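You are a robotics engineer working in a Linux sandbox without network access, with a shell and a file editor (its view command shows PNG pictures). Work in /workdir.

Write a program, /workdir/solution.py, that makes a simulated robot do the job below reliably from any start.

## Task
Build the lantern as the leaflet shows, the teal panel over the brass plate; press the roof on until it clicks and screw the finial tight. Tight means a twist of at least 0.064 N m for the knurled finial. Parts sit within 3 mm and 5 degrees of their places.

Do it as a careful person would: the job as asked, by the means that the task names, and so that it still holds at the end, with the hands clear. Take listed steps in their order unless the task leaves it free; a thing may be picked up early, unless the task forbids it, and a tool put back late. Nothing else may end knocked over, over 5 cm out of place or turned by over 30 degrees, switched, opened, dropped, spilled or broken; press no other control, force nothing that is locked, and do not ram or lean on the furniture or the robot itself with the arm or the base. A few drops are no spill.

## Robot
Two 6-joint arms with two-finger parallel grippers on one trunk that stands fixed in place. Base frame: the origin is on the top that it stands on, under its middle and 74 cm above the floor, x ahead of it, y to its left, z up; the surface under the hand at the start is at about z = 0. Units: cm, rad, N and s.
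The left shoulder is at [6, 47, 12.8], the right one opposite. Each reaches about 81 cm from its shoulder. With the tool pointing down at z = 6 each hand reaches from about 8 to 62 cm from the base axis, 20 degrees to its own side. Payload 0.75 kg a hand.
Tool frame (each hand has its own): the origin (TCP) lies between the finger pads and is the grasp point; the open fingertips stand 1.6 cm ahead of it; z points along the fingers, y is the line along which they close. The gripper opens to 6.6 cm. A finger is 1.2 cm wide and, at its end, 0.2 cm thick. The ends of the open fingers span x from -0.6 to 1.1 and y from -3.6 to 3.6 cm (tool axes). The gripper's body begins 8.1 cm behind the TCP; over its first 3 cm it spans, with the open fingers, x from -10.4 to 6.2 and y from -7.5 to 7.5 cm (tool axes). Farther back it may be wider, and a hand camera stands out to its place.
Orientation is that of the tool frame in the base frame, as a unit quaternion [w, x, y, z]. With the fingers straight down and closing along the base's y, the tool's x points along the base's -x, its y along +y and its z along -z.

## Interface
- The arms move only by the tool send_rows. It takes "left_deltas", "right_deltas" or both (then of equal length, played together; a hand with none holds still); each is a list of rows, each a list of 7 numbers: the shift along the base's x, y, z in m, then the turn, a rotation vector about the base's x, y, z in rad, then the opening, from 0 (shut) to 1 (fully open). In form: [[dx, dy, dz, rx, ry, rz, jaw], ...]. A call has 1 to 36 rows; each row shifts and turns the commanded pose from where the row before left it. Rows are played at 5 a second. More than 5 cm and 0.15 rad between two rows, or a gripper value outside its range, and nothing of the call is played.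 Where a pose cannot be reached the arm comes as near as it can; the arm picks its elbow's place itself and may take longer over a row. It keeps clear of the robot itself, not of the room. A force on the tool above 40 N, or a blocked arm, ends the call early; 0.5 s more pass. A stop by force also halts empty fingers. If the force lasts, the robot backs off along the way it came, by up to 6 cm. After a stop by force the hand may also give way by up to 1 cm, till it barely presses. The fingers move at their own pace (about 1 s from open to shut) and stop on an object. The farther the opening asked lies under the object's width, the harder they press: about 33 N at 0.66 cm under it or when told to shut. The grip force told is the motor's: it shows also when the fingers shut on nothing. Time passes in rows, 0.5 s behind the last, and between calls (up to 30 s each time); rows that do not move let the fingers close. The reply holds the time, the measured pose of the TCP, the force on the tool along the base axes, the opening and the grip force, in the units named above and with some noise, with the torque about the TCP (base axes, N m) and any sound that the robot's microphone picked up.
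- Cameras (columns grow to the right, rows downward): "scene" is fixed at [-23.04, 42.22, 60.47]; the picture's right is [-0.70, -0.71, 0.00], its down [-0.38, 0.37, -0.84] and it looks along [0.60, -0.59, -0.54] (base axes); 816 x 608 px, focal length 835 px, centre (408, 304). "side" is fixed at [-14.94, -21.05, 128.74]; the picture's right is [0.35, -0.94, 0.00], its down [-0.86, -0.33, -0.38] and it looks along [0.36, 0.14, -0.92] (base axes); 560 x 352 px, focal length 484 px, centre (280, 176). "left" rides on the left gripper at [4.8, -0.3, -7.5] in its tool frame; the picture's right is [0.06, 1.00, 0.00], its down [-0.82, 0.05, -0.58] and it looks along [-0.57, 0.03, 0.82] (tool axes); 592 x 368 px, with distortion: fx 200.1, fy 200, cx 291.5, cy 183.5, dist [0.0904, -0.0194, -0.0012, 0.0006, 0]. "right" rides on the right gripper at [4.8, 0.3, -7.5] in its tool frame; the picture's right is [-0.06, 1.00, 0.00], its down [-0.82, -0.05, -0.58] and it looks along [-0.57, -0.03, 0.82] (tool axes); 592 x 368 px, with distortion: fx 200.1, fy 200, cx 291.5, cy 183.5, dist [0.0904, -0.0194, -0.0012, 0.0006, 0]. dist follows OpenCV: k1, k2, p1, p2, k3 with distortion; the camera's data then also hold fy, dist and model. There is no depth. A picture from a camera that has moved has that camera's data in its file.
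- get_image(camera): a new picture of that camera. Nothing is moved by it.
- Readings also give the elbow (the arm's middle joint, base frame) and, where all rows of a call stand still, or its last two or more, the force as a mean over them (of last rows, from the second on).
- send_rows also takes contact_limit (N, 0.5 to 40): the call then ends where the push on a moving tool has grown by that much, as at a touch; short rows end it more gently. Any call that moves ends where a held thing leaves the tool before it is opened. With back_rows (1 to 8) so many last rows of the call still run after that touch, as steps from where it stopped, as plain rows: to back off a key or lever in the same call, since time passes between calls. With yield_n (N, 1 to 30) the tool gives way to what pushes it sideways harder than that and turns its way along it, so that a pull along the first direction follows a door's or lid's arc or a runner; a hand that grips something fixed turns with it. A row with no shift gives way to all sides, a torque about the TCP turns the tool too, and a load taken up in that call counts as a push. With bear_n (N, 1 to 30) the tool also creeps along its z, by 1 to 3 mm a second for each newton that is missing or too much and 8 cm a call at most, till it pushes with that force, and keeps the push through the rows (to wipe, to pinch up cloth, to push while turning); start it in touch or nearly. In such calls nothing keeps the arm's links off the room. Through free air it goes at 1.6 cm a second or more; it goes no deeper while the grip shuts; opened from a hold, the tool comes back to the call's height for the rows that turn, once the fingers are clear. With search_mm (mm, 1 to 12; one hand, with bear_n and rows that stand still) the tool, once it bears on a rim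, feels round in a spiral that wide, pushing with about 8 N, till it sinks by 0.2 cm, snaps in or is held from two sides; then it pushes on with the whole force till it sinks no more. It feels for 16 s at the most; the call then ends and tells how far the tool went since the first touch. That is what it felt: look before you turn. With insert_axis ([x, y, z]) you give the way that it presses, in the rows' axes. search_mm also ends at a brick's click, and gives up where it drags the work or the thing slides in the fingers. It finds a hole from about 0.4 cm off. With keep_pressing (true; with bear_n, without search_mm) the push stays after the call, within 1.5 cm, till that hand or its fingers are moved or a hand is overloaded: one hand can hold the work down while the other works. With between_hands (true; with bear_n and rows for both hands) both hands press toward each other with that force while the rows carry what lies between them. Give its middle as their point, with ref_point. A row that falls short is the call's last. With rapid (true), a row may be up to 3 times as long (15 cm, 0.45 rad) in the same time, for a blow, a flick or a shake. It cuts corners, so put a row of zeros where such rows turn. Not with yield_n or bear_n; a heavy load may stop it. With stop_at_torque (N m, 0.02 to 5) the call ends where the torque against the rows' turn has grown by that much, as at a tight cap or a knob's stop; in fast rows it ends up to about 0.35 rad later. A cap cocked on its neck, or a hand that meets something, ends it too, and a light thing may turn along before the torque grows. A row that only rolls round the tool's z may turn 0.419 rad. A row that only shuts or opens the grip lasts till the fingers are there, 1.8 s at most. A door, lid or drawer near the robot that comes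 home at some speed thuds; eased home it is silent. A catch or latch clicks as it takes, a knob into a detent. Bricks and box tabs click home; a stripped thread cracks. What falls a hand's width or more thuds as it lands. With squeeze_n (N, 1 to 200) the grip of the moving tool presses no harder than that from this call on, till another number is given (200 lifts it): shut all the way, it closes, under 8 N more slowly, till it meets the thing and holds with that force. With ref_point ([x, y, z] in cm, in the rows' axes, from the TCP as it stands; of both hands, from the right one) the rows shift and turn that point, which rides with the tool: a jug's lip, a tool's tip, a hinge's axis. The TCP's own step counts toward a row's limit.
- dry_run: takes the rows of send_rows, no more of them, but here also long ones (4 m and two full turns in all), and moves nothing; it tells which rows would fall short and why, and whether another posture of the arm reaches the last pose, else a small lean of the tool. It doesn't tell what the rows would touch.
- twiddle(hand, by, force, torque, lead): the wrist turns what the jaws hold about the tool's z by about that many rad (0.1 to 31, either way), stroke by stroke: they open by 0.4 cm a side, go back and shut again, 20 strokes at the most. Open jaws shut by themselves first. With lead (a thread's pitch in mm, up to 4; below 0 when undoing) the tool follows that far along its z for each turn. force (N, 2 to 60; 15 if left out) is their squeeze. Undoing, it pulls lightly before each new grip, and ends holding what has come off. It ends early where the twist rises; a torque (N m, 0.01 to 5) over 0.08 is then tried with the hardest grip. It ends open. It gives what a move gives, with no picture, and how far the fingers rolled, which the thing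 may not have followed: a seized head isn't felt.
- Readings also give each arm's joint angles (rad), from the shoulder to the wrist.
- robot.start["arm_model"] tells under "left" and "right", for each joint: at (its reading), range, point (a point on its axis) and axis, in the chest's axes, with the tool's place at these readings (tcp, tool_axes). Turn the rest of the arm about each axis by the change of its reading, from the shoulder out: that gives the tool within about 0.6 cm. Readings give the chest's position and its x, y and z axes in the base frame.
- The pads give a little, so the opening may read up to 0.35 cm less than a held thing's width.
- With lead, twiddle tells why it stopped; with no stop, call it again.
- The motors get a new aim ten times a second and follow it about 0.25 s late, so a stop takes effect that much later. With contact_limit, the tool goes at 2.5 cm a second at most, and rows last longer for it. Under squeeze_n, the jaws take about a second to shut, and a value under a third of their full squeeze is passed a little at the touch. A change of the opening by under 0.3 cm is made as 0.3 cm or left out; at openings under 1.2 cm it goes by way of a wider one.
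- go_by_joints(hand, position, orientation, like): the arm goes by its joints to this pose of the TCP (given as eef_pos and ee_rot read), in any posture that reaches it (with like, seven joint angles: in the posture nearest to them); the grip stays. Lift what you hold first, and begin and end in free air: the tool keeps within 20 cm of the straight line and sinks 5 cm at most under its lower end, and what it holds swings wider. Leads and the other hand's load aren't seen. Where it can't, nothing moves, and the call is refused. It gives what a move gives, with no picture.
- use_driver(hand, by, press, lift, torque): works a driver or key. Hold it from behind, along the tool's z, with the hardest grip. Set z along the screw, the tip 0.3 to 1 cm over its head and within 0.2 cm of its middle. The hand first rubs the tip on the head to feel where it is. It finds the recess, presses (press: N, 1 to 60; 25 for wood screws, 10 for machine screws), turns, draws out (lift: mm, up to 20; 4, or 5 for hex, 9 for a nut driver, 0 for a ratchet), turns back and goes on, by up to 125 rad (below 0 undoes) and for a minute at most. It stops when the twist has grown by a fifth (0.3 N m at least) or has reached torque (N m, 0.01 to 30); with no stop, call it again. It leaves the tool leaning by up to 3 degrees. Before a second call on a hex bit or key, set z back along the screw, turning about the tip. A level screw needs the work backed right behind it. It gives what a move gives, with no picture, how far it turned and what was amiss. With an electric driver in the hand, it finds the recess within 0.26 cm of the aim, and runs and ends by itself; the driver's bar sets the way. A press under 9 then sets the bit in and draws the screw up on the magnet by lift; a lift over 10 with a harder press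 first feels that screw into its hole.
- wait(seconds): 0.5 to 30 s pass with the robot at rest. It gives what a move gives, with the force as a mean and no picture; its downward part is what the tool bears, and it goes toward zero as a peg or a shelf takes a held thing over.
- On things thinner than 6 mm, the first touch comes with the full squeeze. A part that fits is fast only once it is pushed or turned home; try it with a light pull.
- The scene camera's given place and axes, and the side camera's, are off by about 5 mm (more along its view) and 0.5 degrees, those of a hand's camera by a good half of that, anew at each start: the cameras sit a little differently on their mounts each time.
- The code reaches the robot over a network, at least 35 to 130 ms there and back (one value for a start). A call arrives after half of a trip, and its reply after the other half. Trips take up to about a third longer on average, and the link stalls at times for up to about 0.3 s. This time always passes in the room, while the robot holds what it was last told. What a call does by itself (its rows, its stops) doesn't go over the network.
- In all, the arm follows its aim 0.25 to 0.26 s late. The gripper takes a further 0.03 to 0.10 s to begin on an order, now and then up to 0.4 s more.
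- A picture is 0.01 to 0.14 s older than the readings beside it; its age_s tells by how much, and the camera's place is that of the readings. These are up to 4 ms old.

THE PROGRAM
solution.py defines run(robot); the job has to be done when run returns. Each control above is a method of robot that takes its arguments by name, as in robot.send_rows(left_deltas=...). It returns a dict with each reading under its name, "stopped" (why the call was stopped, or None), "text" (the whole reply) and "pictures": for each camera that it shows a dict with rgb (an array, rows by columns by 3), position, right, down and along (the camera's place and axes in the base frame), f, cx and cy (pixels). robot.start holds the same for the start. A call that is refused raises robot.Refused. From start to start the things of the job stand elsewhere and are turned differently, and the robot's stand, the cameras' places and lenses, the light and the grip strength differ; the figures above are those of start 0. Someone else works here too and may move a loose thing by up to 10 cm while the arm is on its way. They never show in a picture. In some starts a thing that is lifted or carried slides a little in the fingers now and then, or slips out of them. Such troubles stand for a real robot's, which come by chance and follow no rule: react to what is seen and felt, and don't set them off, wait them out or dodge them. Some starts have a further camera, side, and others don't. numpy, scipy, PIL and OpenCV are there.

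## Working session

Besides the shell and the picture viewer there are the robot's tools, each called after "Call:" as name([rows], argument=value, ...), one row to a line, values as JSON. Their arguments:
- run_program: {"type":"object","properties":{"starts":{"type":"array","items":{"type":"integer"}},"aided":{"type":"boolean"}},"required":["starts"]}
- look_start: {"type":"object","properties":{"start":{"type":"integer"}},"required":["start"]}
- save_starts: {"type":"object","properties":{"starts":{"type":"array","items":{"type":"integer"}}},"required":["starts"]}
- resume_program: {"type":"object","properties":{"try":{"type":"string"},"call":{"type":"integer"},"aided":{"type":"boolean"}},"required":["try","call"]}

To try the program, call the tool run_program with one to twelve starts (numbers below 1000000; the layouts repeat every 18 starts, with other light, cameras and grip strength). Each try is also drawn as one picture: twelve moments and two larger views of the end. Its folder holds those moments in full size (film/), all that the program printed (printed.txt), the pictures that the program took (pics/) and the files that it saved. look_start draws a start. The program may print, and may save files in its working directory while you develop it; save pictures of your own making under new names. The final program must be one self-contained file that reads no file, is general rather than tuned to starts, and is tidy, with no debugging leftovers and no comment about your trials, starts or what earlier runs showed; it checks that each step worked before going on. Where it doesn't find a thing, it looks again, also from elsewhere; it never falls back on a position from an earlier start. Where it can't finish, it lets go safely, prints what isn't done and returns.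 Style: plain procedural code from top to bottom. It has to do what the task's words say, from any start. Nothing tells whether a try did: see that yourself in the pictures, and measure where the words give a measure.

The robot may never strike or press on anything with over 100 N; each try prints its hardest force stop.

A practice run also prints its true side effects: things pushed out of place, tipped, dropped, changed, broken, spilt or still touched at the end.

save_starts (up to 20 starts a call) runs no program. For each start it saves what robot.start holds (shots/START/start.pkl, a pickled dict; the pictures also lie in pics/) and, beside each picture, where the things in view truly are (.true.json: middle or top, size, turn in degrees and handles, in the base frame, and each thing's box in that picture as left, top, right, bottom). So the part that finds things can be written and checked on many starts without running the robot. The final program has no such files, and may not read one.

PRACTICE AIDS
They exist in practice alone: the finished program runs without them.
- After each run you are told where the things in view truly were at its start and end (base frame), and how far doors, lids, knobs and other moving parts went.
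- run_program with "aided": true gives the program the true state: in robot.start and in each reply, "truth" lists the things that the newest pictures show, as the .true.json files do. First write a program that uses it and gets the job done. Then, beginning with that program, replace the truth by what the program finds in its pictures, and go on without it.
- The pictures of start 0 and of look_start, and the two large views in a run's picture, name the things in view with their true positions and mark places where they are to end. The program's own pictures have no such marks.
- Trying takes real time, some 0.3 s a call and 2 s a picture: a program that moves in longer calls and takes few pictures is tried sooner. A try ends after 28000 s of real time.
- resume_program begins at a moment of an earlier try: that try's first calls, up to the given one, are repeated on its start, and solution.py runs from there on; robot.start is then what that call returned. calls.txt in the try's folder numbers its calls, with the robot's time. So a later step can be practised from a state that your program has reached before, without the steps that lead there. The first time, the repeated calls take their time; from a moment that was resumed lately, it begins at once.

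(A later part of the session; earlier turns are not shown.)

```bash
cd /workdir; cat dev/p7_job.py
```

```text
# ---------------------------------------------------------------- the leaflet's steps

def look_at_frame(hand, away):
    """Look at the frame from the hand's own side. Gives the picture and the frame's pose in it, or None."""
    park(other(hand))
    x, y = LOOSE["frame"][:2, 3]
    ARM[hand]["opening"] = FULL_OPENING
    travel(hand, pointing_down(x, y + SIDE[hand] * away, 13, -90 * SIDE[hand]))
    picture = take_picture(hand)
    return picture, see(hand, picture, "frame")


def set_frame():
    """Stand the frame where both hands reach it, with a corner toward the robot."""
    for _ in range(4):
        hand = take("frame", "right")
        start = tool(hand) @ ARM[hand]["grip"]
        goal = upright(*WORK_PLACE, 0, yaw_of(start) + wrap(45 - yaw_of(start), 90))
        down = goal @ inv(ARM[hand]["grip"])
        move(hand, raised(tool(hand), 2.2), pace=1.0)
        move(hand, raised(down, 2.2), pace=2.0)
        kept = holding(hand)
        settle(hand, down, within=0.15, tries=2, pace=0.8)
        let_go(hand, 3.2)
        note_place("frame", goal)
        if look_at_frame(hand, 11)[1] is None:
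            find("frame", hand)
        print('frame at', LOOSE["frame"][:3, 3].round(2), yaw_of(LOOSE["frame"]).round(1), kept)
        if norm(LOOSE["frame"][:2, 3] - WORK_PLACE) < 2 and abs(wrap(yaw_of(LOOSE["frame"]) - 45, 90)) < 15:
            return hand
    raise Trouble("the frame can't be set down within reach")


def plate_scores(picture, frame):
    """For each side of the base that faces the camera: how much yellower and brighter its middle is than its ends."""
    scores = {}
    for side in range(4):
        T = frame @ turn(z=90 * side) @ shift(0, -4.5, 0.75)
        middle, ends = (apply(T, [(x, 0, z) for x in xs for z in (-0.1, 0.1)]) for xs in ((-1, -0.5, 0, 0.5, 1), (-3, -2.4, 2.4, 3)))
        pixels = project(picture, np.vstack([middle, ends]))
        if apply(inv(T), picture["pose"][:3, 3])[1] < -3 and sample(picture["clear"], pixels).min() > 0.99:
            yellow = -sample(picture["tones"], pixels)[:, 1]
            scores[side] = np.median(yellow[:len(middle)]) - np.median(yellow[len(middle):])
    return scores


def find_plate(hand):
    """Look at the frame's base from the sides. Gives the turn from the frame's -y side to the one with the brass plate."""
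    for hand, away in [(h, away) for away in (11, 15, 7) for h in (hand, other(hand))]:
        picture, seen = look_at_frame(hand, away)
        scores = {} if seen is None else plate_scores(picture, seen)
        if scores and max(scores.values()) > 0.1:
            return turn(z=90 * max(scores, key=scores.get))
    raise Trouble("the brass plate isn't to be seen")


def see_frame(hand, picture):
    """The frame's pose as the hand sees it; where this picture doesn't show it, it is looked for."""
    frame = see(hand, picture, "frame")
    if frame is None:
        print('frame lost')
        here = inv(LOOSE["frame"]) @ tool(hand)
        if not look_around(hand, "frame"):
            raise Trouble("the frame isn't to be found")
        travel(hand, LOOSE["frame"] @ here)
    return LOOSE["frame"] if frame is None else frame


def hover(hand, place, within, looks=6):
    """Bring the held part to a place over the frame by sight. Gives the frame's pose as the hand sees it."""
    for turns in range(looks):
        picture = take_picture(hand)
        held = see_load(hand, picture)
        frame = see_frame(hand, picture)
        error = gap(frame @ place, tool(hand) @ ARM[hand]["grip"])
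        if turns == looks - 1 or (norm(error[:2] / within) < 1 and abs(error[2]) < 0.25 and norm(error[3:]) < 0.025):
            print('  hover', turns, held, error[:3].round(2), 'grip', ARM[hand]["grip"][:3, 3].round(2), tr(ARM[hand]["load"]))
            return frame
        carry(hand, frame @ place, pace=1.5)


def carry(hand, *places, pace, free=True):
    """Move the held part through the places."""
    move(hand, *(T @ inv(ARM[hand]["grip"]) for T in places), pace=pace, free=free)


def lower(hand, *places, pace=0.4, point=(0, 0, 0)):
    """Move the held part through places where it may meet something. Gives how far a point of it ends off the last one."""
    carry(hand, *places, pace=pace, free=False)
    picture = take_picture(hand)
    if ARM[hand]["load"] not in PANELS or places[-1][2, 3] > POST_TOP - 0.5:    # deeper down, the posts hide a panel's ends
        see_load(hand, picture)
    off = apply(tool(hand) @ ARM[hand]["grip"] - places[-1], point) @ places[-1][:3, :3]
    print('  lower', off.round(2), tr(ARM[hand]["load"]))
    return off


def choose_seat(hand, seats, headroom, yaw=0.0):
    frame, grip = LOOSE["frame"], ARM[hand]["grip"]
    goal = best_reached(hand, [frame @ seat @ inv(grip) for seat in seats], headroom, yaw)
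    if goal is None:
        raise Trouble("the frame is out of reach")
    return inv(frame) @ goal @ grip


def leave(hand, seat, opening, rise):
    """Let go of the held part on its seat, and see that it stays there."""
    name = ARM[hand]["load"]
    FITTED[name] = seat
    let_go(hand, opening, rise)
    picture = take_picture(hand)
    off = see_seat(hand, picture, name, see_frame(hand, picture))
    print('  left', name, None if off is None else off.round(2), np.round(NOW["share"], 2), tr(name))


def fit_candle(hand):
    own = yaw_of(tool(hand) @ ARM[hand]["grip"]) - heading(tool(hand))
    seat = choose_seat(hand, [upright(0, 0, FLOOR, yaw + own) for yaw in (0, 90, 180, 270)], 10, 20)
    travel(hand, LOOSE["frame"] @ raised(seat, 9.5) @ inv(ARM[hand]["grip"]))
    frame = hover(hand, raised(seat, 9.2), 0.3)
    for _ in range(8):
        carry(hand, frame @ raised(seat, 0.9), pace=1.5)
        frame = hover(hand, raised(seat, 0.9), 0.12)
        if lower(hand, frame @ seat)[2] < 0.35:
            return leave(hand, seat, 5.0, 8)
    raise Trouble("the candle doesn't go into its ring")


def fit_panel(hand, side):
    """Slide the held panel down the grooves; it leans at first, so that one corner enters after the other."""
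    seat = choose_seat(hand, [side @ upright(0, -GROOVE, FLOOR, yaw) for yaw in (0, 180)], 9)
    near = np.sign(ARM[hand]["grip"][0, 0])     # which end of the panel is under the camera
    corner = np.array([near * PANEL_WIDTH / 2, 0, 0])

    def leaning(lean, inward, depth):
        return seat @ shift(-near * inward, 0, POST_TOP - FLOOR - depth) @ pose(corner) @ turn(y=near * lean) @ pose(-corner)

    travel(hand, LOOSE["frame"] @ leaning(8, 0.15, -1.2) @ inv(ARM[hand]["grip"]))
    for _ in range(8):
        frame = hover(hand, leaning(8, 0.15, -0.5), (0.2, 0.08))
        off = lower(hand, frame @ leaning(8, 0.15, 0.55), point=corner)
        if off[2] < 0.35 and near * off[0] > -0.18:
            set_opening(hand, 0, LIGHT_GRIP)
            carry(hand, *(frame @ leaning(*way) for way in ((7, -0.25, 0.65), (0, -0.35, 0.9), (-2, -0.25, 2))), pace=0.4, free=False)
            set_opening(hand, 0)
            if lower(hand, frame @ leaning(-2, -0.25, 4), pace=0.6)[2] < 0.9:
                set_opening(hand, 0, LIGHT_GRIP)
                lower(hand, frame @ leaning(-1, -0.12, POST_TOP - FLOOR + 0.15), pace=0.8)
                return leave(hand, seat, 1.8, 4.5)
        bottom = apply(tool(hand) @ ARM[hand]["grip"], SHAPES["teal"][0]["corners"])[:, 2].min()
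        move(hand, raised(tool(hand), POST_TOP + 0.8 - bottom), pace=0.8)
    raise Trouble(f"the {ARM[hand]['load']} panel doesn't go into its grooves")


def fit_roof(hand):
    """Set the held roof on the posts and press it until it clicks. It hides the frame, so that is sighted from beside it."""
    seat = choose_seat(hand, [upright(0, 0, POST_TOP - 0.6, yaw) for yaw in (0, 90, 180, 270)], 3, 20)
    for _ in range(4):
        aside = shift(*(LOOSE["frame"] @ seat @ inv(ARM[hand]["grip"]))[:3, 1] * 11)
        aside[:3, 3] *= np.sign(aside[1, 3]) * SIDE[hand]
        place = inv(LOOSE["frame"]) @ aside @ LOOSE["frame"] @ raised(seat, 1.6)
        travel(hand, LOOSE["frame"] @ place @ inv(ARM[hand]["grip"]))
        frame = hover(hand, place, 0.5)
        settle(hand, frame @ raised(seat, 1.2) @ inv(ARM[hand]["grip"]))
        NOW["heard"] = ""
        if lower(hand, frame @ seat)[2] < 0.5:
            for force in (20, 26, 30, 33):
                send(hand, [np.zeros(6)] * 10, bear_n=force)
                if NOW["heard"]:
                    break
            print('  pressed', force, NOW["heard"])
            ease_off(hand, force)
        if "snap" in NOW["heard"] or "click" in NOW["heard"]:
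            return leave(hand, seat, 4.0, 4.5)
        move(hand, raised(tool(hand), 2), pace=0.8)
    raise Trouble("the roof doesn't click home")


def over_stud(hand, frame, height):
    """The tool's pose on the lantern's axis, with the wrist wound back for a stroke."""
    goal = pointing_down(*frame[:2, 3], frame[2, 3] + height)
    if posture(hand, goal) is None:
        raise Trouble("the lantern is out of reach")
    return goal @ turn(z=np.degrees(-STROKE / 2 - posture(hand, goal)[5]))


def fit_finial(hand):
    """Set the held finial on the stud and give it a first stroke."""
    bottom = FITTED["roof"][2, 3] + COLLAR_TOP + THREAD
    held = over_stud(hand, LOOSE["frame"], bottom + 2) @ ARM[hand]["grip"]
    seat = upright(0, 0, bottom, yaw_of(inv(LOOSE["frame"]) @ held))
    travel(hand, LOOSE["frame"] @ raised(seat, 1.5) @ inv(ARM[hand]["grip"]))
    for _ in range(8):
        frame = hover(hand, raised(seat, 0.85), 0.08)
        if lower(hand, frame @ raised(seat, -0.1), pace=0.25)[2] < 0.3:
            FITTED["finial"] = seat
            ARM[hand]["load"] = None
            roll(hand, STROKE, bear_n=4)
            take_picture(hand)
            print('  first', tr('finial'))
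            ease_off(hand, 4)
            return
        move(hand, raised(tool(hand), 0.8), pace=0.8)
    raise Trouble("the finial doesn't go onto its stud")


def regrip_finial(hand):
    """Open, wind the wrist back and grip the finial anew by sight. Gives how far it still stands above the collar."""
    set_opening(hand, 3.8)
    roll(hand, -STROKE / 2 - joints(hand)[5], 0.4)
    for turns in range(5):
        picture = take_picture(hand)
        frame = follow(hand, picture, "frame", turned=8)
        frame = see_frame(hand, picture) if frame is None else frame
        off = see_seat(hand, picture, "finial", frame)
        if off is not None:
            FITTED["finial"] = raised(FITTED["finial"], off[2])
        goal = over_stud(hand, frame, FITTED["finial"][2, 3] + 0.75 + TIP) @ shift(x=-0.05)
        error = world_gap(tool(hand), goal)
        if turns == 4 or (norm(error[:2]) < 0.15 and abs(error[2]) < 0.25):
            break
        move(hand, goal)
    print('  regrip', turns, 'z %.2f' % FITTED["finial"][2, 3], np.round(NOW["share"], 2), tr('finial'))
    set_opening(hand, 0)
    return FITTED["finial"][2, 3] - FITTED["roof"][2, 3] - COLLAR_TOP


def tighten_finial(hand):
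    """Turn the finial stroke by stroke till the twist rises; then try it with a fresh grip and a short turn."""
    stopped = None
    for _ in range(20):
        left, trying = regrip_finial(hand), stopped
        before = joints(hand)[5]
        if trying:
            stopped = roll(hand, 0.5, 0.04, bear_n=9, stop_at_torque=0.12)
        else:
            stopped = roll(hand, STROKE, bear_n=6, stop_at_torque=0.1)
        r = NOW["reading"]
        print('  stroke %.2f' % (joints(hand)[5] - before), 'M', r[hand + "_moment"][2], 'w', r[hand + "_width"], 'z %.2f' % tool(hand)[2, 3], 'left %.2f' % left)
        if not stopped:
            ease_off(hand, 9 if trying else 6)
        elif trying and left < 0.25:
            return let_go(hand, 4.4)
    raise Trouble("the finial doesn't come tight")


def build_in(name, fit_part, *arguments):
    """Fetch a part and fit it; where it slips from the fingers on the way, fetch it again."""
    for _ in range(4):
        try:
            hand = take(name, "left" if name in PANELS else "right")
            del LOOSE[name]
            move(hand, raised(tool(hand), 2.5), pace=0.8)
            fit_part(hand, *arguments)
            return hand
        except Slipped as slip:
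            print(slip)
            raise


LIGHT_GRIP = 2.0
STROKE = 5.0
THREAD = 0.65


def run(robot):
    set_up_arms(robot)
    start_tracking()
    for hand in ARM:
        see(hand, hand_picture(hand, robot.start["pictures"][hand]), "frame")
    front = find_plate(set_frame())
    build_in("candle", fit_candle)
    for n, name in enumerate(PANELS):
        build_in(name, fit_panel, front @ turn(z=90 * n))
    build_in("roof", fit_roof)
    hand = build_in("finial", fit_finial)
    tighten_finial(hand)
    for hand in ARM:
        park(hand)
```

```bash
cd /workdir; cat dev/p3_shape.py dev/p4_see.py
```

```text
# ---------------------------------------------------------------- the parts' shapes (cm), as convex solids

def solid(corners, colour):
    """A convex solid: its planes, and points along its edges with their stretches of edge and the two faces' normals."""
    corners = np.array(corners, float)
    hull, points, ways, normals = ConvexHull(corners), [], [], []
    for i, (triangle, neighbours) in enumerate(zip(hull.simplices, hull.neighbors)):
        for k, j in enumerate(neighbours):
            if j > i and hull.equations[i, :3] @ hull.equations[j, :3] < 0.9999:
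                a, b = corners[np.delete(triangle, k)]
                count = max(1, round(norm(b - a) / 0.2))
                points += [a + (b - a) * (n + 0.5) / count for n in range(count)]
                ways += [(b - a) / count] * count
                normals += [hull.equations[[i, j], :3]] * count
    return dict(colour=colour, corners=corners, planes=np.unique(hull.equations.round(5), axis=0),
                points=np.array(points), ways=np.array(ways), normals=np.array(normals))


def block(xs, ys, zs, colour):
    return solid([(x, y, z) for x in xs for y in ys for z in zs], colour)


def lathed(profile, colour, sides=20):
    """A solid with the given (radius, height) pairs round the z axis; the radii are those of its flats."""
    angles = (np.arange(sides) + 0.5) * 2 * np.pi / sides
    stretch = 2 ** 0.5 if sides == 4 else 1.005
    return solid([(r * stretch * np.cos(a), r * stretch * np.sin(a), z) for r, z in profile for a in angles], colour)


def placed(solids, T):
    R, t = T[:3, :3], T[:3, 3]
    return [dict(colour=s["colour"], corners=apply(T, s["corners"]), points=apply(T, s["points"]), ways=s["ways"] @ R.T,
                 normals=s["normals"] @ R.T, planes=s["planes"] @ inv(T)) for s in solids]


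def distance_to(body, origin, rays):
    """How far along each ray it enters the solid; inf where it misses."""
    slope = rays @ body["planes"][:, :3].T
    t = -(body["planes"] @ np.r_[origin, 1]) / np.where(abs(slope) < 1e-9, 1e-9, slope)
    enters, leaves = np.where(slope < 0, t, -np.inf).max(-1), np.where(slope >= 0, t, np.inf).min(-1)
    return np.where((enters < leaves) & (leaves > 0), enters, np.inf)


def fingers(width, first, last):
    """The fingers in the tool's frame, between two distances from their tips."""
    y = width / 2
    return [solid([(x, side * (y + out), TIP - d) for d in (first, last) for x, out in (
        (-0.15 - 0.36 * d, 0.1 * d), (0.83 + 0.1 * d, 0.1 * d), (0.83 + 0.205 * d, 0.2 + 0.415 * d), (-0.15, 0.2 + 0.415 * d))],
        "black") for side in (-1, 1)]


TIP = 1.6               # the fingertips' lead on the TCP
PAD = 0.35              # the pads' middle along the tool's x
MAT = 0.6               # the height of the trays' mats
FLOOR, POST_TOP, GROOVE = 1.6, 9.6, 3.45
PANEL_WIDTH, PANEL_HEIGHT = 5.9, 7.9
EAVES, COLLAR_TOP, STUD_TOP = 0.82, 4.25, 5.2
PANELS = ("teal", "pink", "brown", "gold")      # the leaflet's order, anticlockwise from the brass plate

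SHAPES = {
    "frame": [lathed([(4.4, 0), (4.4, 1.45)], "iron", 4)] + [
        block((x * 2.6, x * 4), (y * 2.6, y * 4), (1.45, POST_TOP), "iron") for x in (-1, 1) for y in (-1, 1)],
    "candle": [lathed([(1.9, 0), (1.9, 5.0)], "cream", 24), lathed([(0.2, 5.0), (0.4, 5.7), (0.05, 6.7)], "cream", 8)],
    "roof": [lathed([(4.5, 0), (4.5, EAVES), (1.3, 2.8)], "copper", 4), lathed([(1.09, 2.8), (1.09, COLLAR_TOP)], "brass"),
             lathed([(0.28, COLLAR_TOP), (0.28, STUD_TOP)], "brass", 8)],
    "finial": [lathed([(1.09, 0), (1.09, 1.25), (0.3, 1.6)], "brass"),
               lathed([(0.3, 1.6), (0.65, 1.9), (0.65, 2.42), (0.1, 3.0)], "brass", 12)],
    **{name: [block((-PANEL_WIDTH / 2, PANEL_WIDTH / 2), (-0.15, 0.15), (0, PANEL_HEIGHT), name)] for name in PANELS}}
SYMMETRY = {"frame": 90, "roof": 90, **dict.fromkeys(PANELS, 180)}
RACK = [block((-3.7, 3.7), (-0.85, 0.85), (0, 1.3), "wood")]


# ---------------------------------------------------------------- pictures

# Each colour's tone (log of red / green, of blue / green and of green), and its spread in saturation, hue and brightness.
COLOURS = {
    "black": ((0.01, -0.01, 3.4), (0.1, 0.1, 0.5)),
    "iron": ((-0.06, 0.04, 4.0), (0.06, 0.04, 0.45)),
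    "cream": ((0.03, -0.1, 5.1), (0.045, 0.032, 0.5)),
    "copper": ((0.34, -0.33, 4.5), (0.07, 0.035, 0.45)),
    "brass": ((0.19, -0.54, 4.45), (0.15, 0.04, 0.6)),
    "teal": ((-0.46, 0.03, 4.6), (0.15, 0.05, 0.5)),
    "pink": ((0.29, 0.045, 4.6), (0.07, 0.045, 0.5)),
    "gold": ((0.175, -0.44, 4.55), (0.105, 0.025, 0.5)),
    "brown": ((0.22, -0.165, 4.2), (0.065, 0.025, 0.5))}


def project(picture, points):
    """Where points of the base frame show in the picture."""
    lens, seen = picture["lens"], apply(inv(picture["pose"]), points)
    x, y = np.moveaxis(seen[..., :2] / np.maximum(seen[..., 2:], 0.3), -1, 0)
    k1, k2, p1, p2, k3 = lens.get("dist", np.zeros(5))
    r = np.minimum(x * x + y * y, 3.0)
    gain = 1 + r * (k1 + r * (k2 + r * k3)) + 2 * (p1 * y + p2 * x)
    return np.stack([lens["f"] * (x * gain + p2 * r) + lens["cx"], lens.get("fy", lens["f"]) * (y * gain + p1 * r) + lens["cy"]], -1)


def sample(image, pixels):
    flat = pixels.reshape(-1, 2).astype(np.float32)
    rows = np.resize(flat, (len(flat) // 1000 + 1, 1000, 2))
    values = cv2.remap(image, rows, None, cv2.INTER_LINEAR)
    return values.reshape(-1, *image.shape[2:])[:len(flat)].reshape(*pixels.shape[:-1], *image.shape[2:])


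def develop(shot, T, covering=()):
    """A picture ready for use: taken from the pose T, with the pixels marked that the covering solids leave clear."""
    rgb = shot["rgb"].astype(np.float32)
    logs = np.log(cv2.GaussianBlur(rgb, (0, 0), 0.8) + 4)
    picture = dict(lens=shot, pose=T, light=255 * (rgb / 255) ** GAMMA @ CONTRASTS, likeness={}, tones=logs[..., [0, 2, 1]] - logs[..., [1]] * np.float32([1, 1, 0]))
    clear = np.zeros(rgb.shape[:2], np.uint8)
    clear[3:-3, 3:-3] = 1
    for body in covering:
        cv2.fillConvexPoly(clear, cv2.convexHull(project(picture, body["points"]).round().astype(np.int32)), 0)
    picture["clear"] = cv2.erode(clear, np.ones((5, 5))).astype(np.float32)
    if covering:
        picture["tones"][..., :2] -= 0.8 * np.median(picture["tones"][-70:-10, np.r_[10:100, -100:-10], :2], axis=(0, 1))
    picture["tones"][..., :2] *= np.exp(0.35 * (picture["tones"][..., 2:] - 4.5))
    return picture


GAMMA = 1.3
CONTRASTS = np.float32([[0.5, 2.2, 0], [1.0, -2.2, -2.2], [0.2, 0, 2.2]])


def likeness(picture, colour):
    """For each pixel, from 0 to 1, how well it goes with the colour."""
    if colour not in picture["likeness"]:
        tone, spreads = np.float32(COLOURS[colour])
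        a, b = unit(tone[:2])
        off = (picture["tones"] - tone) @ np.float32([[a, -b, 0], [b, a, 0], [0, 0, 1]]) / spreads
        off[..., 1] /= 1 + 2 * np.clip((picture["lens"]["rgb"].max(-1) - 225.0) / 25, 0, 1)      # glare spoils the hue
        picture["likeness"][colour] = 1 / (1 + (np.square(off).sum(-1) / 5) ** 3)
    return picture["likeness"][colour]


def outline(picture, solids, others):
    """Points of the solids' outlines that the picture should show, with their outward normals, colours and
    lengths in pixels, and the share of the whole outline that they make up."""
    eye, rims = picture["pose"][:3, 3], []
    for body in solids:
        facing = np.einsum("nkj,nj->nk", body["normals"], eye - body["points"])
        rim = facing[:, 0] * facing[:, 1] < 0
        rims.append((body["points"][rim], body["ways"][rim], body["normals"][rim].sum(1), np.full(rim.sum(), body["colour"])))
    points, ways, outward, colours = (np.concatenate(column) for column in zip(*rims))
    normals = unit(np.cross(ways, points - eye))
    normals *= np.sign((normals * outward).sum(1))[:, None]
    pixel = norm(points - eye, axis=1) / picture["lens"]["f"]
    lengths = norm(np.cross(ways, unit(points - eye)), axis=1) / pixel
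    rays = np.stack([points + normals * pixel[:, None] * out - eye for out in (-1.5, 0.3, 2.5)])

    def unhidden(bodies):
        depths = [(distance_to(body, eye, rays), (colours == body["colour"]) | ("iron" in colours)) for body in bodies]
        return ~np.any([np.where(alike, np.isfinite(depth[1:]).any(0), (depth < 1).any(0)) for depth, alike in depths], axis=0)

    own = unhidden(solids)
    shown = own & unhidden(others) & (sample(picture["clear"], project(picture, points)) > 0.99)
    return points[shown], normals[shown], colours[shown], lengths[shown], shown.sum() / max(1, own.sum())


def edge_marks(picture, pixels, ways, colours, offsets):
    """Along each line across the outline: how much each place looks like the edge of a thing of that colour."""
    lines = pixels[:, None] + offsets[:, None] * ways[:, None]
    light = sample(picture["light"], lines)
    slope = norm(gaussian_filter1d(light, 3, axis=1, order=1), axis=-1) * 4
    like = np.zeros(slope.shape)
    for colour in set(colours):
        like[colours == colour] = sample(likeness(picture, colour), lines[colours == colour])
    peaks = (slope >= np.roll(slope, 1, 1)) & (slope > np.roll(slope, -1, 1))
    dark = np.clip((4.3 - sample(picture["tones"], lines)[..., 2]) / 0.3, 0, 1)     # dark edges lose their own colour
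    like = np.maximum(like, dark * (colours == "iron")[:, None])
    inside = np.maximum(np.roll(like, 5, 1), np.roll(like, 9, 1))
    outside = np.minimum(np.roll(like, -6, 1), np.roll(like, -10, 1))
    marks = peaks * slope ** 2 / (slope ** 2 + np.clip(light[..., 0] / 16, 4, 8) ** 2) * (0.04 + inside * (1 - 0.85 * outside))
    return marks * (sample(picture["clear"], lines) > 0.5) * (abs(offsets) < offsets[-1] - 2.5)


def fit(picture, solids, guess, doubt, others=(), reach=8.0):
    """Fit the solids' outline to the picture. doubt is the covariance of guess, in its own axes.

    Gives the pose, how much of the outline is shown, the share of that which lies on edges, and what it tells
    (an inverse covariance).
    """
    T, prior = guess, block_diag(inv(doubt), 1 / 0.5 ** 2)     # the seventh unknown: by how many pixels the edges bloom
    for width in [reach / 2 ** (n / 2) for n in range(12) if reach / 2 ** (n / 2) > 1.2] + [1.0, 0.8]:
        points, normals, colours, lengths, shown = outline(picture, placed(solids, T), others)
        if len(points) < 10:
            return dict(pose=guess, share=0.0, shown=0.0, told=np.zeros((6, 6)))
        pixels = project(picture, points)
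        ways = (project(picture, points + normals / 100) - pixels) * 100
        offsets = np.arange(-round(10 * width) - 14, round(10 * width) + 15) / 4
        marks = edge_marks(picture, pixels, unit(ways), colours, offsets)
        local = normals @ T[:3, :3]
        jacobian = np.c_[local, np.cross(apply(inv(T), points), local)] * norm(ways, axis=1, keepdims=True)
        jacobian = np.c_[jacobian, np.ones(len(points))]
        change, so_far = np.zeros(7), np.r_[gap(guess, T), 0]
        for _ in range(3):
            pull = marks * np.exp(-0.5 * np.square((offsets - (jacobian @ change)[:, None]) / width))
            trust = pull.sum(1) / (pull.sum(1) + 0.15)
            target = pull @ offsets / (pull.sum(1) + 1e-9)
            weighted = jacobian.T * trust * np.minimum(lengths / 2, 1) / (1.2 * width) ** 2
            told = weighted @ jacobian
            change = np.linalg.solve(told + prior, weighted @ target - prior @ so_far)
        T = T @ step(change)
    told = told[:6, :6] - np.outer(told[6, :6], told[6, :6]) / (told + prior)[6, 6]
    return dict(pose=T, share=(trust > 0.55) @ lengths / lengths.sum(), shown=shown, told=told, dev=(points, normals, jacobian, target - jacobian @ change, trust * np.minimum(lengths / 2, 1), ways, trust))


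def spread(x, y, z, tilt, yaw):
    """A pose's covariance from its spreads in cm and degrees."""
    return np.diag(np.r_[x, y, z, np.radians([tilt, tilt, yaw])] ** 2)


def camera_pose(shot):
    return pose(shot["position"], Rotation.from_matrix(np.array([shot["right"], shot["down"], shot["along"]]).T).as_matrix())


def calibrate_camera(hand, shot):
    """Find how the hand's camera sits on its mount, from where it sees the fingertips."""
    start = NOW["robot"].start
    w, x, y, z = start[hand + "_ee_rot"]
    given = inv(pose(start[hand + "_eef_pos"], Rotation.from_quat([x, y, z, w]).as_matrix())) @ camera_pose(start["pictures"][hand])
    width = NOW["reading"][hand + "_width"]
    tips, rest = placed(fingers(width, 0, 2), inv(given)), placed(fingers(width, 1.9, 5), inv(given))
    found = fit(develop(shot, np.eye(4)), tips, np.eye(4), spread(0.2, 0.2, 0.4, 0.2, 0.2), rest, reach=6)
    ARM[hand]["mount"] = given @ inv(found["pose"])


def hand_picture(hand, shot):
    T = tool(hand)
    return develop(shot, T @ ARM[hand]["mount"], placed(fingers(NOW["reading"][hand + "_width"], 0, 9), T))


def search(picture, name, heights, count=5):
    """Upright poses of the part at which the picture has its colour inside the outline and not around it, best first."""
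    solids = [s for s in SHAPES[name] if s["colour"] == SHAPES[name][0]["colour"]]
    points = np.vstack([s["points"] for s in solids])
    outward = unit(np.vstack([s["normals"].sum(1) for s in solids]) * np.ptp(points, axis=0))
    some = np.random.default_rng(0).permutation(np.flatnonzero(points[:, 2] > (1.5 if name in PANELS else -1)))[:80]
    probes = np.stack([points[some] - 0.3 * outward[some], points[some] + 0.7 * outward[some]])
    like = cv2.GaussianBlur(likeness(picture, solids[0]["colour"]) * picture["clear"], (0, 0), 1)
    places = np.array([(x, y, z) for x in np.arange(7, 48, 0.5) for y in np.arange(-52, 52, 0.5) for z in heights])
    places = places[norm(places[:, :2] - picture["pose"][:2, 3], axis=1) < 26]
    places = places[sample(like, project(picture, places[:, None] + probes[0, :12])).mean(1) > 0.15]
    scored = []
    for yaw in range(0, SYMMETRY.get(name, 1), 10):
        pixels = project(picture, places[:, None, None] + apply(turn(z=yaw), probes))
        clear = sample(picture["clear"], pixels).sum(2)
        means = sample(like, pixels).sum(2) / np.maximum(clear, 45)
        scored += [(score, *place, yaw) for score, place in zip(means[:, 0] - means[:, 1], places) if score > 0.12]
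    poses = []
    for _, *place, yaw in sorted(scored, reverse=True)[:2000]:
        if len(poses) < count and all(norm(T[:3, 3] - place) > 1.4 for T in poses):
            poses.append(upright(*place, yaw))
    return poses
```

```bash
cd /workdir; cat dev/p5_track.py dev/p6_handle.py dev/logger.py
```

```text
# ---------------------------------------------------------------- keeping track of the arms' errors and of the parts

LOOSE = {}      # the pose of each part that stands by itself
FITTED = {}     # the pose on the frame of each part that is built in
SLOT = {"left": slice(0, 8), "right": slice(8, 16), **{name: slice(16 + 6 * n, 22 + 6 * n) for n, name in enumerate(SHAPES)}}
DOUBT = np.zeros((16 + 6 * len(SHAPES),) * 2)   # covariance of the joints' offsets, the cameras' tilts and the loose poses
PINCH = shift(PAD, 0, 1.0)                      # where the pads hold a part, in the tool's frame


def start_tracking():
    LOOSE.clear()
    FITTED.clear()
    DOUBT[:] = 0
    for hand in ARM:
        calibrate_camera(hand, NOW["robot"].start["pictures"][hand])
        reach = forward(hand, joints(hand))[1][:3]
        offsets = inv(np.eye(6) / np.radians(3) ** 2 + reach.T @ reach / 0.6 ** 2)     # degrees at the joints, mm at the tool
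        DOUBT[SLOT[hand], SLOT[hand]] = block_diag(offsets, np.eye(2) * np.radians(0.35) ** 2)


def fresh_doubt(name):
    """How sure the pose of a part is that has just been spotted; the panels lean in their racks."""
    doubt = spread(1.5, 1.5, 0.04, 0.15, 10)
    if name in PANELS:
        doubt[3, 3] = np.radians(2.5) ** 2
    return doubt


def note_place(name, T):
    LOOSE[name] = T
    DOUBT[SLOT[name]] = DOUBT[:, SLOT[name]] = 0
    DOUBT[SLOT[name], SLOT[name]] = fresh_doubt(name)


def solids_of(name):
    """The solids by which a part is seen, in its own frame: the frame by all that is built in, and at last by its roof."""
    if name == "frame" and "roof" in FITTED:
        return placed(SHAPES["roof"][:1], FITTED["roof"])
    return SHAPES[name] + [body for part, seat in FITTED.items() if name == "frame" for body in placed(SHAPES[part], seat)]


def surroundings(name):
    """The solids of all other parts, where they are believed to be."""
    poses = {**LOOSE, **{part: LOOSE["frame"] @ seat for part, seat in FITTED.items() if name != "frame" or part == "finial"}}
    poses.update({arm["load"]: tool(hand) @ arm["grip"] for hand, arm in ARM.items() if arm["load"]})
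    return [body for part, T in poses.items() if part != name for body in placed(SHAPES[part], T)]


def sensitivity(hand, name, T):
    """How the part's pose as the hand's camera sees it depends on the tracked errors, and the noise of that view."""
    at, jacobian = forward(hand, joints(hand))
    turns = np.c_[jacobian[3:], at[:3, :2]]
    shifts = np.c_[jacobian[:3], np.cross(TIP * at[:3, 2], at[:3, :2].T).T] + np.cross(turns.T, T[:3, 3] - at[:3, 3]).T
    H = np.zeros((6, len(DOUBT)))
    H[:, SLOT[name]] = np.eye(6)
    H[:, SLOT[hand]] = -np.vstack([T[:3, :3].T @ shifts, T[:3, :3].T @ turns])
    by_joint = H[:, SLOT[hand]][:, :6] * np.radians(0.04)
    floor = spread(0.02, 0.02, 0.03, 0.12, 0.1) if name == "frame" else spread(0.06, 0.06, 0.15, 0.6, 0.5)
    return H, by_joint @ by_joint.T + floor


def measure(hand, picture, name, guess, own_doubt):
    """Fit a loose part in the hand's picture, from a guess with this much doubt beyond the arm's."""
    H, noise = sensitivity(hand, name, guess)
    doubt = H[:, SLOT[hand]] @ DOUBT[SLOT[hand], SLOT[hand]] @ H[:, SLOT[hand]].T + noise + own_doubt
    others = surroundings(name) + (placed(RACK, guess) if name in PANELS else [])
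    reach = np.sqrt(doubt[0, 0] + doubt[1, 1]) * picture["lens"]["f"] / norm(guess[:3, 3] - picture["pose"][:3, 3])
    found = fit(picture, solids_of(name), guess, doubt, others, np.clip(reach, 4, 12 if name in ("frame", "roof") else 6))
    return dict(found, doubt=doubt)


def learn(hand, picture, name, found):
    """Update the arm's errors and the part's pose from a fit. Gives the pose as the hand now sees it."""
    arm, slot, told = ARM[hand], SLOT[name], found["told"]
    H, noise = sensitivity(hand, name, LOOSE[name])
    moved = gap(LOOSE[name], found["pose"])
    evidence = (told + inv(found["doubt"])) @ moved
    DOUBT[SLOT[hand], SLOT[hand]] += np.diag(np.radians([0.02] * 6 + [0] * 2) ** 2)
    expected = H @ DOUBT @ H.T + noise
    if evidence @ (moved - np.linalg.solve(told + inv(expected), evidence)) > 12:
        DOUBT[slot, slot] += spread(1, 1, 0, 0, 5)
        expected = H @ DOUBT @ H.T + noise
    gain, left = DOUBT @ H.T @ inv(expected), inv(told + inv(expected))
    change = gain @ left @ evidence
    DOUBT[:] -= gain @ (expected - left) @ gain.T
    for side in ARM:
        ARM[side]["offset"] = ARM[side]["offset"] + change[SLOT[side]][:6]
        tilt = step(np.r_[0, 0, 0, change[SLOT[side]][6:], 0])
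        ARM[side]["mount"] = shift(z=TIP) @ tilt @ shift(z=-TIP) @ ARM[side]["mount"]
    for part in LOOSE:
        LOOSE[part] = LOOSE[part] @ step(change[SLOT[part]])
    in_camera = inv(picture["pose"]) @ found["pose"]
    picture["pose"] = tool(hand) @ arm["mount"]
    return picture["pose"] @ in_camera


def take_picture(hand):
    return hand_picture(hand, NOW["robot"].get_image(camera=hand)["pictures"][hand])


def follow(hand, picture, name, turned=1.5):
    """The part's pose if the picture shows it about where it was last seen, else None."""
    if name not in LOOSE:
        return None
    found = measure(hand, picture, name, LOOSE[name], DOUBT[SLOT[name], SLOT[name]] + spread(0.25, 0.25, 0, 0, turned))
    enough = 0.72 if name in ("frame", "roof") else 0.55
    return learn(hand, picture, name, found) if found["share"] > enough and found["shown"] > 0.25 else None


def spot(hand, picture, name):
    """The part's pose if the picture shows it anywhere, else None."""
    if name == "frame" and "roof" in FITTED:
        guesses = [T @ inv(FITTED["roof"]) for T in search(picture, "roof", [FITTED["roof"][2, 3]])]
    else:
        guesses = search(picture, name, [0 if name == "frame" else MAT])
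    if name == "frame" and name in LOOSE:       # it has four like sides: keep them as they were
        guesses = [T @ turn(z=90 * round((yaw_of(LOOSE[name]) - yaw_of(T)) / 90)) for T in guesses]
    fits = [(measure(hand, picture, name, T, fresh_doubt(name)), T) for T in guesses]
    enough = 0.65 if name in ("finial", "candle") else 0.75
    fits = [(found, T) for found, T in fits if found["share"] > enough and found["shown"] > 0.55]
    if name in PANELS:      # edge-on, a panel looks like any strip of its colour
        fits = [(found, T) for found, T in fits if abs((inv(found["pose"]) @ picture["pose"])[1, 3]) > 2.5]
    if not fits:
        return None
    found, guess = max(fits, key=lambda pair: pair[0]["share"] + 0.2 * pair[0]["shown"])
    note_place(name, upright(*found["pose"][:2, 3], guess[2, 3], yaw_of(found["pose"])))
    return learn(hand, picture, name, found)


def see(hand, picture, name):
    seen = follow(hand, picture, name)
    return spot(hand, picture, name) if seen is None else seen


def see_seat(hand, picture, name, frame):
    """How far off its seat the picture shows a part that is built in, or None where it doesn't show it."""
    seat = frame @ FITTED[name]
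    found = fit(picture, SHAPES[name], seat, spread(0.05, 0.05, 0.3, 0.3, 0.5), surroundings(name), 5)
    NOW["share"] = found["share"], found["shown"]
    return gap(seat, found["pose"])[:3] if found["share"] > 0.45 else None


def panel_slip(picture, name, pinch, held, known):
    """The slide and swing in the fingers at which both ends of a panel, seen edge-on, lie on edges of the picture."""
    slips = np.array([(0, 0, slid, 0, swung, 0) for slid in np.arange(-0.8, 1.6, 0.1) for swung in np.arange(-0.4, 0.4, 0.01)])
    corners = apply(held, [(x * PANEL_WIDTH / 2, 0, z) for x in (-1, 1) for z in (0, PANEL_HEIGHT)])
    moved = corners @ Rotation.from_rotvec(slips[:, 3:]).as_matrix().transpose(0, 2, 1) + slips[:, None, :3]
    pixels, offsets = project(picture, apply(pinch, moved)), np.arange(-24, 25) / 4
    scores = -abs(slips - known) @ [0, 0, 0.25, 0, 1.5, 0]
    for down, colours in ((-1, [name]), (1, [name, "iron"])):       # the far end is often in deep shade
        ends = pixels[np.arange(len(slips)), (down * pixels[..., 1]).argmax(1)]
        ways = np.tile([0.0, down], (len(ends), 1))
        marks = np.max([edge_marks(picture, ends, ways, np.full(len(ends), colour), offsets) for colour in colours], axis=0)
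        scores += (marks * np.exp(-0.5 * np.square(offsets / 1.5))).max(1)
    return step(slips[scores.argmax()])


def see_load(hand, picture):
    """Measure how the held part sits in the fingers, where it may have slid or swung; tells whether it is seen there."""
    arm = ARM[hand]
    name, pinch, held = arm["load"], tool(hand) @ PINCH, inv(PINCH) @ arm["gripped"]
    known = inv(PINCH) @ arm["grip"] @ inv(held)
    if name in PANELS:
        starts, spreads = [panel_slip(picture, name, pinch, held, gap(np.eye(4), known))], [0.03, 0.02, 0.06, 0.4, 0.4, 0.02]
    else:
        starts, spreads = [shift(z=slid) for slid in (0, 0.45, 0.9, -0.45)], [0.04, 0.02, 0.2, 0.02, 2, 3 if name == "roof" else 0.02]
    doubt = np.diag(np.r_[spreads[:3], np.radians(spreads[3:])] ** 2)
    fits = [fit(picture, placed(SHAPES[name], held), pinch @ start, doubt, surroundings(name), 3) for start in starts]
    found = max(fits, key=lambda f: f["share"] - 0.06 * norm(gap(pinch @ known, f["pose"])[:3]))
    if found["share"] > 0.45:
        arm["grip"] = inv(tool(hand)) @ found["pose"] @ held
    NOW["share"] = found["share"]
    return found["share"] > 0.45


# ---------------------------------------------------------------- finding, taking and carrying

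SIDE = {"left": 1, "right": -1}
LOOKOUTS = [(33, 24), (23, 21), (42, 24), (35, 33), (28, 13), (38, 14), (28, 3), (18, 3), (18, 12)]     # none folds the elbow back
WORK_PLACE = np.array([16.5, 0.0])
WIDTH = {"frame": 1.4, "candle": 3.75, "roof": 2.15, "finial": 2.15, **dict.fromkeys(PANELS, 0.3)}     # where it is gripped
OPENING = {"frame": 3.2, "candle": 6.0, "roof": 4.4, "finial": 4.4, **dict.fromkeys(PANELS, 2.4)}      # to come with


def raised(T, height):
    return shift(z=height) @ T


def heading(T):
    """The yaw of a tool pose that points down."""
    return yaw_of(T @ turn(y=180))


def other(hand):
    return "left" if hand == "right" else "right"


def travel(hand, goal):
    """Go to goal over everything that stands on the table."""
    arm, here = ARM[hand], tool(hand)
    hanging = apply(arm["grip"], SHAPES[arm["load"]][0]["corners"])[:, 2].max() if arm["load"] else 0
    clear = max([POST_TOP] + [body["corners"][:, 2].max() for body in surroundings(arm["load"])]) + max(TIP, hanging) + 1.2
    over = [raised(T, clear - T[2, 3]) for T in (here, goal) if T[2, 3] < clear - 0.3]
    if move(hand, *(over if norm((goal - here)[:2, 3]) > 1.5 else []), goal, pace=4.0):
        raise Trouble(f"the {hand} arm was stopped on its way")


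def park(hand):
    if SIDE[hand] * tool(hand)[1, 3] < 24:
        travel(hand, pointing_down(33, 30 * SIDE[hand], 24, -60 * SIDE[hand]))


def best_reached(hand, goals, headroom, yaw=0.0):
    """Of the goals that the hand reaches, also from above, the one whose heading is nearest to yaw; else None."""
    goals = sorted(goals, key=lambda T: abs(wrap(heading(T) - yaw)))
    return next((T for T in goals if all(posture(hand, raised(T, up)) is not None for up in (0, headroom))), None)


def look_around(hand, name):
    """Look for a part from one lookout after another, the nearest to where it was last seen first."""
    views = [pointing_down(x, y * SIDE[hand], 24, -90 * SIDE[hand]) for x, y in LOOKOUTS]
    if name in LOOSE:
        last = LOOSE.pop(name) if name != "frame" else LOOSE[name]
        views.sort(key=lambda T: norm((T - last)[:2, 3]))
    elif name == "frame":
        views.sort(key=lambda T: abs(T[1, 3]))
    park(other(hand))
    if not ARM[hand]["load"]:
        ARM[hand]["opening"] = FULL_OPENING
    for view in views:
        if posture(hand, view) is not None:
            travel(hand, view)
            picture = take_picture(hand)
            for part in PANELS if name in PANELS else ():
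                if part != name and part not in LOOSE and part not in FITTED:
                    spot(hand, picture, part)
            if spot(hand, picture, name) is not None:
                return True
    return False


def find(name, hand):
    """Find a part, with this hand first. Gives the hand that is nearer to it."""
    if not (look_around(hand, name) or look_around(other(hand), name)):
        raise Trouble(f"the {name} isn't to be found")
    return nearer_hand(name)


def nearer_hand(name):
    return "left" if LOOSE[name][1, 3] > 0 else "right"


def grasps(name):
    """Tool poses, in the part's own frame, by which it can be held."""
    pads = shift(x=-PAD)
    if name == "frame":
        return [upright(3.3 * x, 3.3 * y, 0) @ pointing_down(0, 0, 8.6, yaw) @ pads
                for x in (-1, 1) for y in (-1, 1) for yaw in (0, 90, 180, 270)]
    if name in PANELS:
        return [pointing_down(0, 0, PANEL_HEIGHT - 1.2, yaw) @ pads for yaw in (0, 180)]
    if name == "roof":
        return [pointing_down(0, 0, 3.0 + TIP, yaw) @ pads for yaw in (0, 90, 180, 270)]
    straight = [turn(z=yaw - yaw_of(LOOSE[name])) for yaw in (0, 45, -45)]
    if name == "candle":
        return [T @ pointing_down(0, 0, 4.5) @ pads for T in straight]
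    return [T @ pointing_down(0, 0, 0.55 + TIP) @ shift(x=-0.1) for T in straight]


def choose_grasp(hand, name):
    """The best grasp of the part for this hand, in the part's frame, or None."""
    T, choices = LOOSE[name], grasps(name)
    if name == "frame":
        shoulder = ARM[hand]["points"][0]
        nearest = min(norm(apply(T, G[:3, 3]) - shoulder) for G in choices)
        choices = [G for G in choices if norm(apply(T, G[:3, 3]) - shoulder) < nearest + 1]
    goal = best_reached(hand, [T @ G for G in choices], 4, -90 * SIDE[hand] if name in PANELS else 0)
    return None if goal is None else inv(T) @ goal


def holding(hand):
    """Whether the fingers are as far apart as the held part is wide."""
    return abs(NOW["reading"][hand + "_width"] + 0.1 - WIDTH[ARM[hand]["load"]]) < 0.17


def line_up(hand, name, grasp):
    """Bring the open hand over the grasp by sight. Gives the part's pose as the hand sees it, or None if it has gone."""
    height = {"frame": 3.8, "finial": 3.3, "candle": 4.4, "roof": 3.0}.get(name, 4.1)
    travel(hand, raised(LOOSE[name] @ grasp @ shift(y=3.5 if name in PANELS else 0), height + 1))
    for turns in range(5):
        picture = take_picture(hand)
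        seen = follow(hand, picture, name)
        if seen is None:
            spot(hand, picture, name)
            return None
        error = world_gap(tool(hand), raised(seen @ grasp, height))
        if turns and norm(error[:2]) < 0.15 and abs(error[2]) < 0.5 and norm(error[3:]) < 0.03:
            return seen
        move(hand, raised(seen @ grasp, height))
    return seen


def take(name, hand):
    """Find a part and grip it where it stands. Gives the hand that holds it."""
    for attempt in range(6):
        if name not in LOOSE or attempt % 2:
            find(name, hand)
        hand = nearer_hand(name)
        grasp = choose_grasp(hand, name)
        if grasp is None:
            raise Trouble(f"the {name} is out of reach")
        park(other(hand))
        ARM[hand]["opening"] = OPENING[name]
        seen = line_up(hand, name, grasp)
        if seen is None:
            continue
        settle(hand, seen @ grasp, within=0.1, tries=2, pace=1.5)
        off = gap(tool(hand) @ PINCH, seen @ grasp @ PINCH)
        if norm(off[:3]) < 0.5:
            set_opening(hand, 0)
            off *= [1, 0, 1, 0, 1, name == "roof"]
            grip = PINCH @ step(off) @ inv(PINCH) @ inv(grasp)
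            ARM[hand].update(load=name, gripped=grip, grip=grip)
            print(name, 'attempt', attempt, 'off', off[:3].round(2), 'width', NOW["reading"][hand + "_width"])
            if holding(hand):
                return hand
        let_go(hand, OPENING[name])
    raise Trouble(f"the {name} can't be gripped")


def let_go(hand, opening, rise=4.5):
    """Open the fingers and draw them up."""
    ARM[hand]["load"] = None
    if abs(ARM[hand]["lag"]).max() > 0.008:
        move(hand, tool(hand))
    set_opening(hand, opening)
    move(hand, raised(tool(hand), rise), pace=1.5)




# ---- practice logger (not part of the final program)
import pickle as _pk, time as _tm, traceback as _tb, copy as _cp
LOG = []
def note(**k):
    LOG.append(dict(kind='note', **k))
def _state():
    return _cp.deepcopy(dict(ARM=ARM, LOOSE=LOOSE, FITTED=FITTED, DOUBT=DOUBT))
class _Logged:
    def __init__(s, r):
        s._r = r; s.start = r.start; s.Refused = r.Refused; s.n = 0
        LOG.append(dict(kind='start', r=r.start))
    def __getattr__(s, name):
        def call(**k):
            st = _state()
            r = getattr(s._r, name)(**k); s.n += 1
            rr = dict(r)
            if name == 'get_image':
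                rr['pictures'] = {c: {**p, 'rgb': cv2.imencode('.png', p['rgb'])[1]} for c, p in r['pictures'].items()}
            LOG.append(dict(kind=name, args=k, r=rr, n=s.n, state=st, where=[f.name for f in _tb.extract_stack()[:-1]][-6:]))
            if r.get('stopped'): print('   [call %d %s stopped: %s]' % (s.n, name, r['stopped']))
            for l in r['text'].split('\n'):
                if name != 'get_image' and not l.startswith(('left', 'right', 't:', 'chest')): print('   [call %d: %s]' % (s.n, l))
            return r
        return call
_print = print
def print(*a):
    with open('dbg.txt', 'a') as f: _print('%3d' % sum('n' in e for e in LOG), *a, file=f)
_run = run
def run(robot):
    t0 = _tm.time()
    np.set_printoptions(precision=2, suppress=True, linewidth=200)
    try:
        _run(_Logged(robot))
    except Exception as e:
        _tb.print_exc(file=open('dbg.txt', 'a')); _print(repr(e))
    finally:
        _print('real %.0f s, cpu %.0f s' % (_tm.time() - t0, _tm.process_time()))
        _pk.dump(LOG, open('log.pkl', 'wb'))
_KEY = dict(frame='lantern frame', candle='battery candle', roof='lantern roof', finial='knurled finial', **{n: n + ' lantern panel' for n in PANELS})
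def tr(name):
    """true pose of a part relative to the frame, in the axes of the believed frame's nearest symmetric variant"""
    e = next((e for e in LOG[::-1] if e.get('kind') == 'get_image'), None)
    T = {n: t for t in (e['r'].get('truth', []) if e else []) for n, k in _KEY.items() if t['name'] == k}
    if name not in T or 'frame' not in T: return ''
    f, t = T['frame'], T[name]
    p = apply(inv(upright(*f['centre'][:2], 0, f['yaw'])), t['centre'])
    return 'T(%.2f %.2f) z%s y%d t%d F%s %d t%d' % (p[0], p[1], t['foot_top_z'][0], wrap(t['yaw'] - f['yaw'], 90), t['tilt'], f['centre'][:2], f['yaw'], f['tilt'])
```

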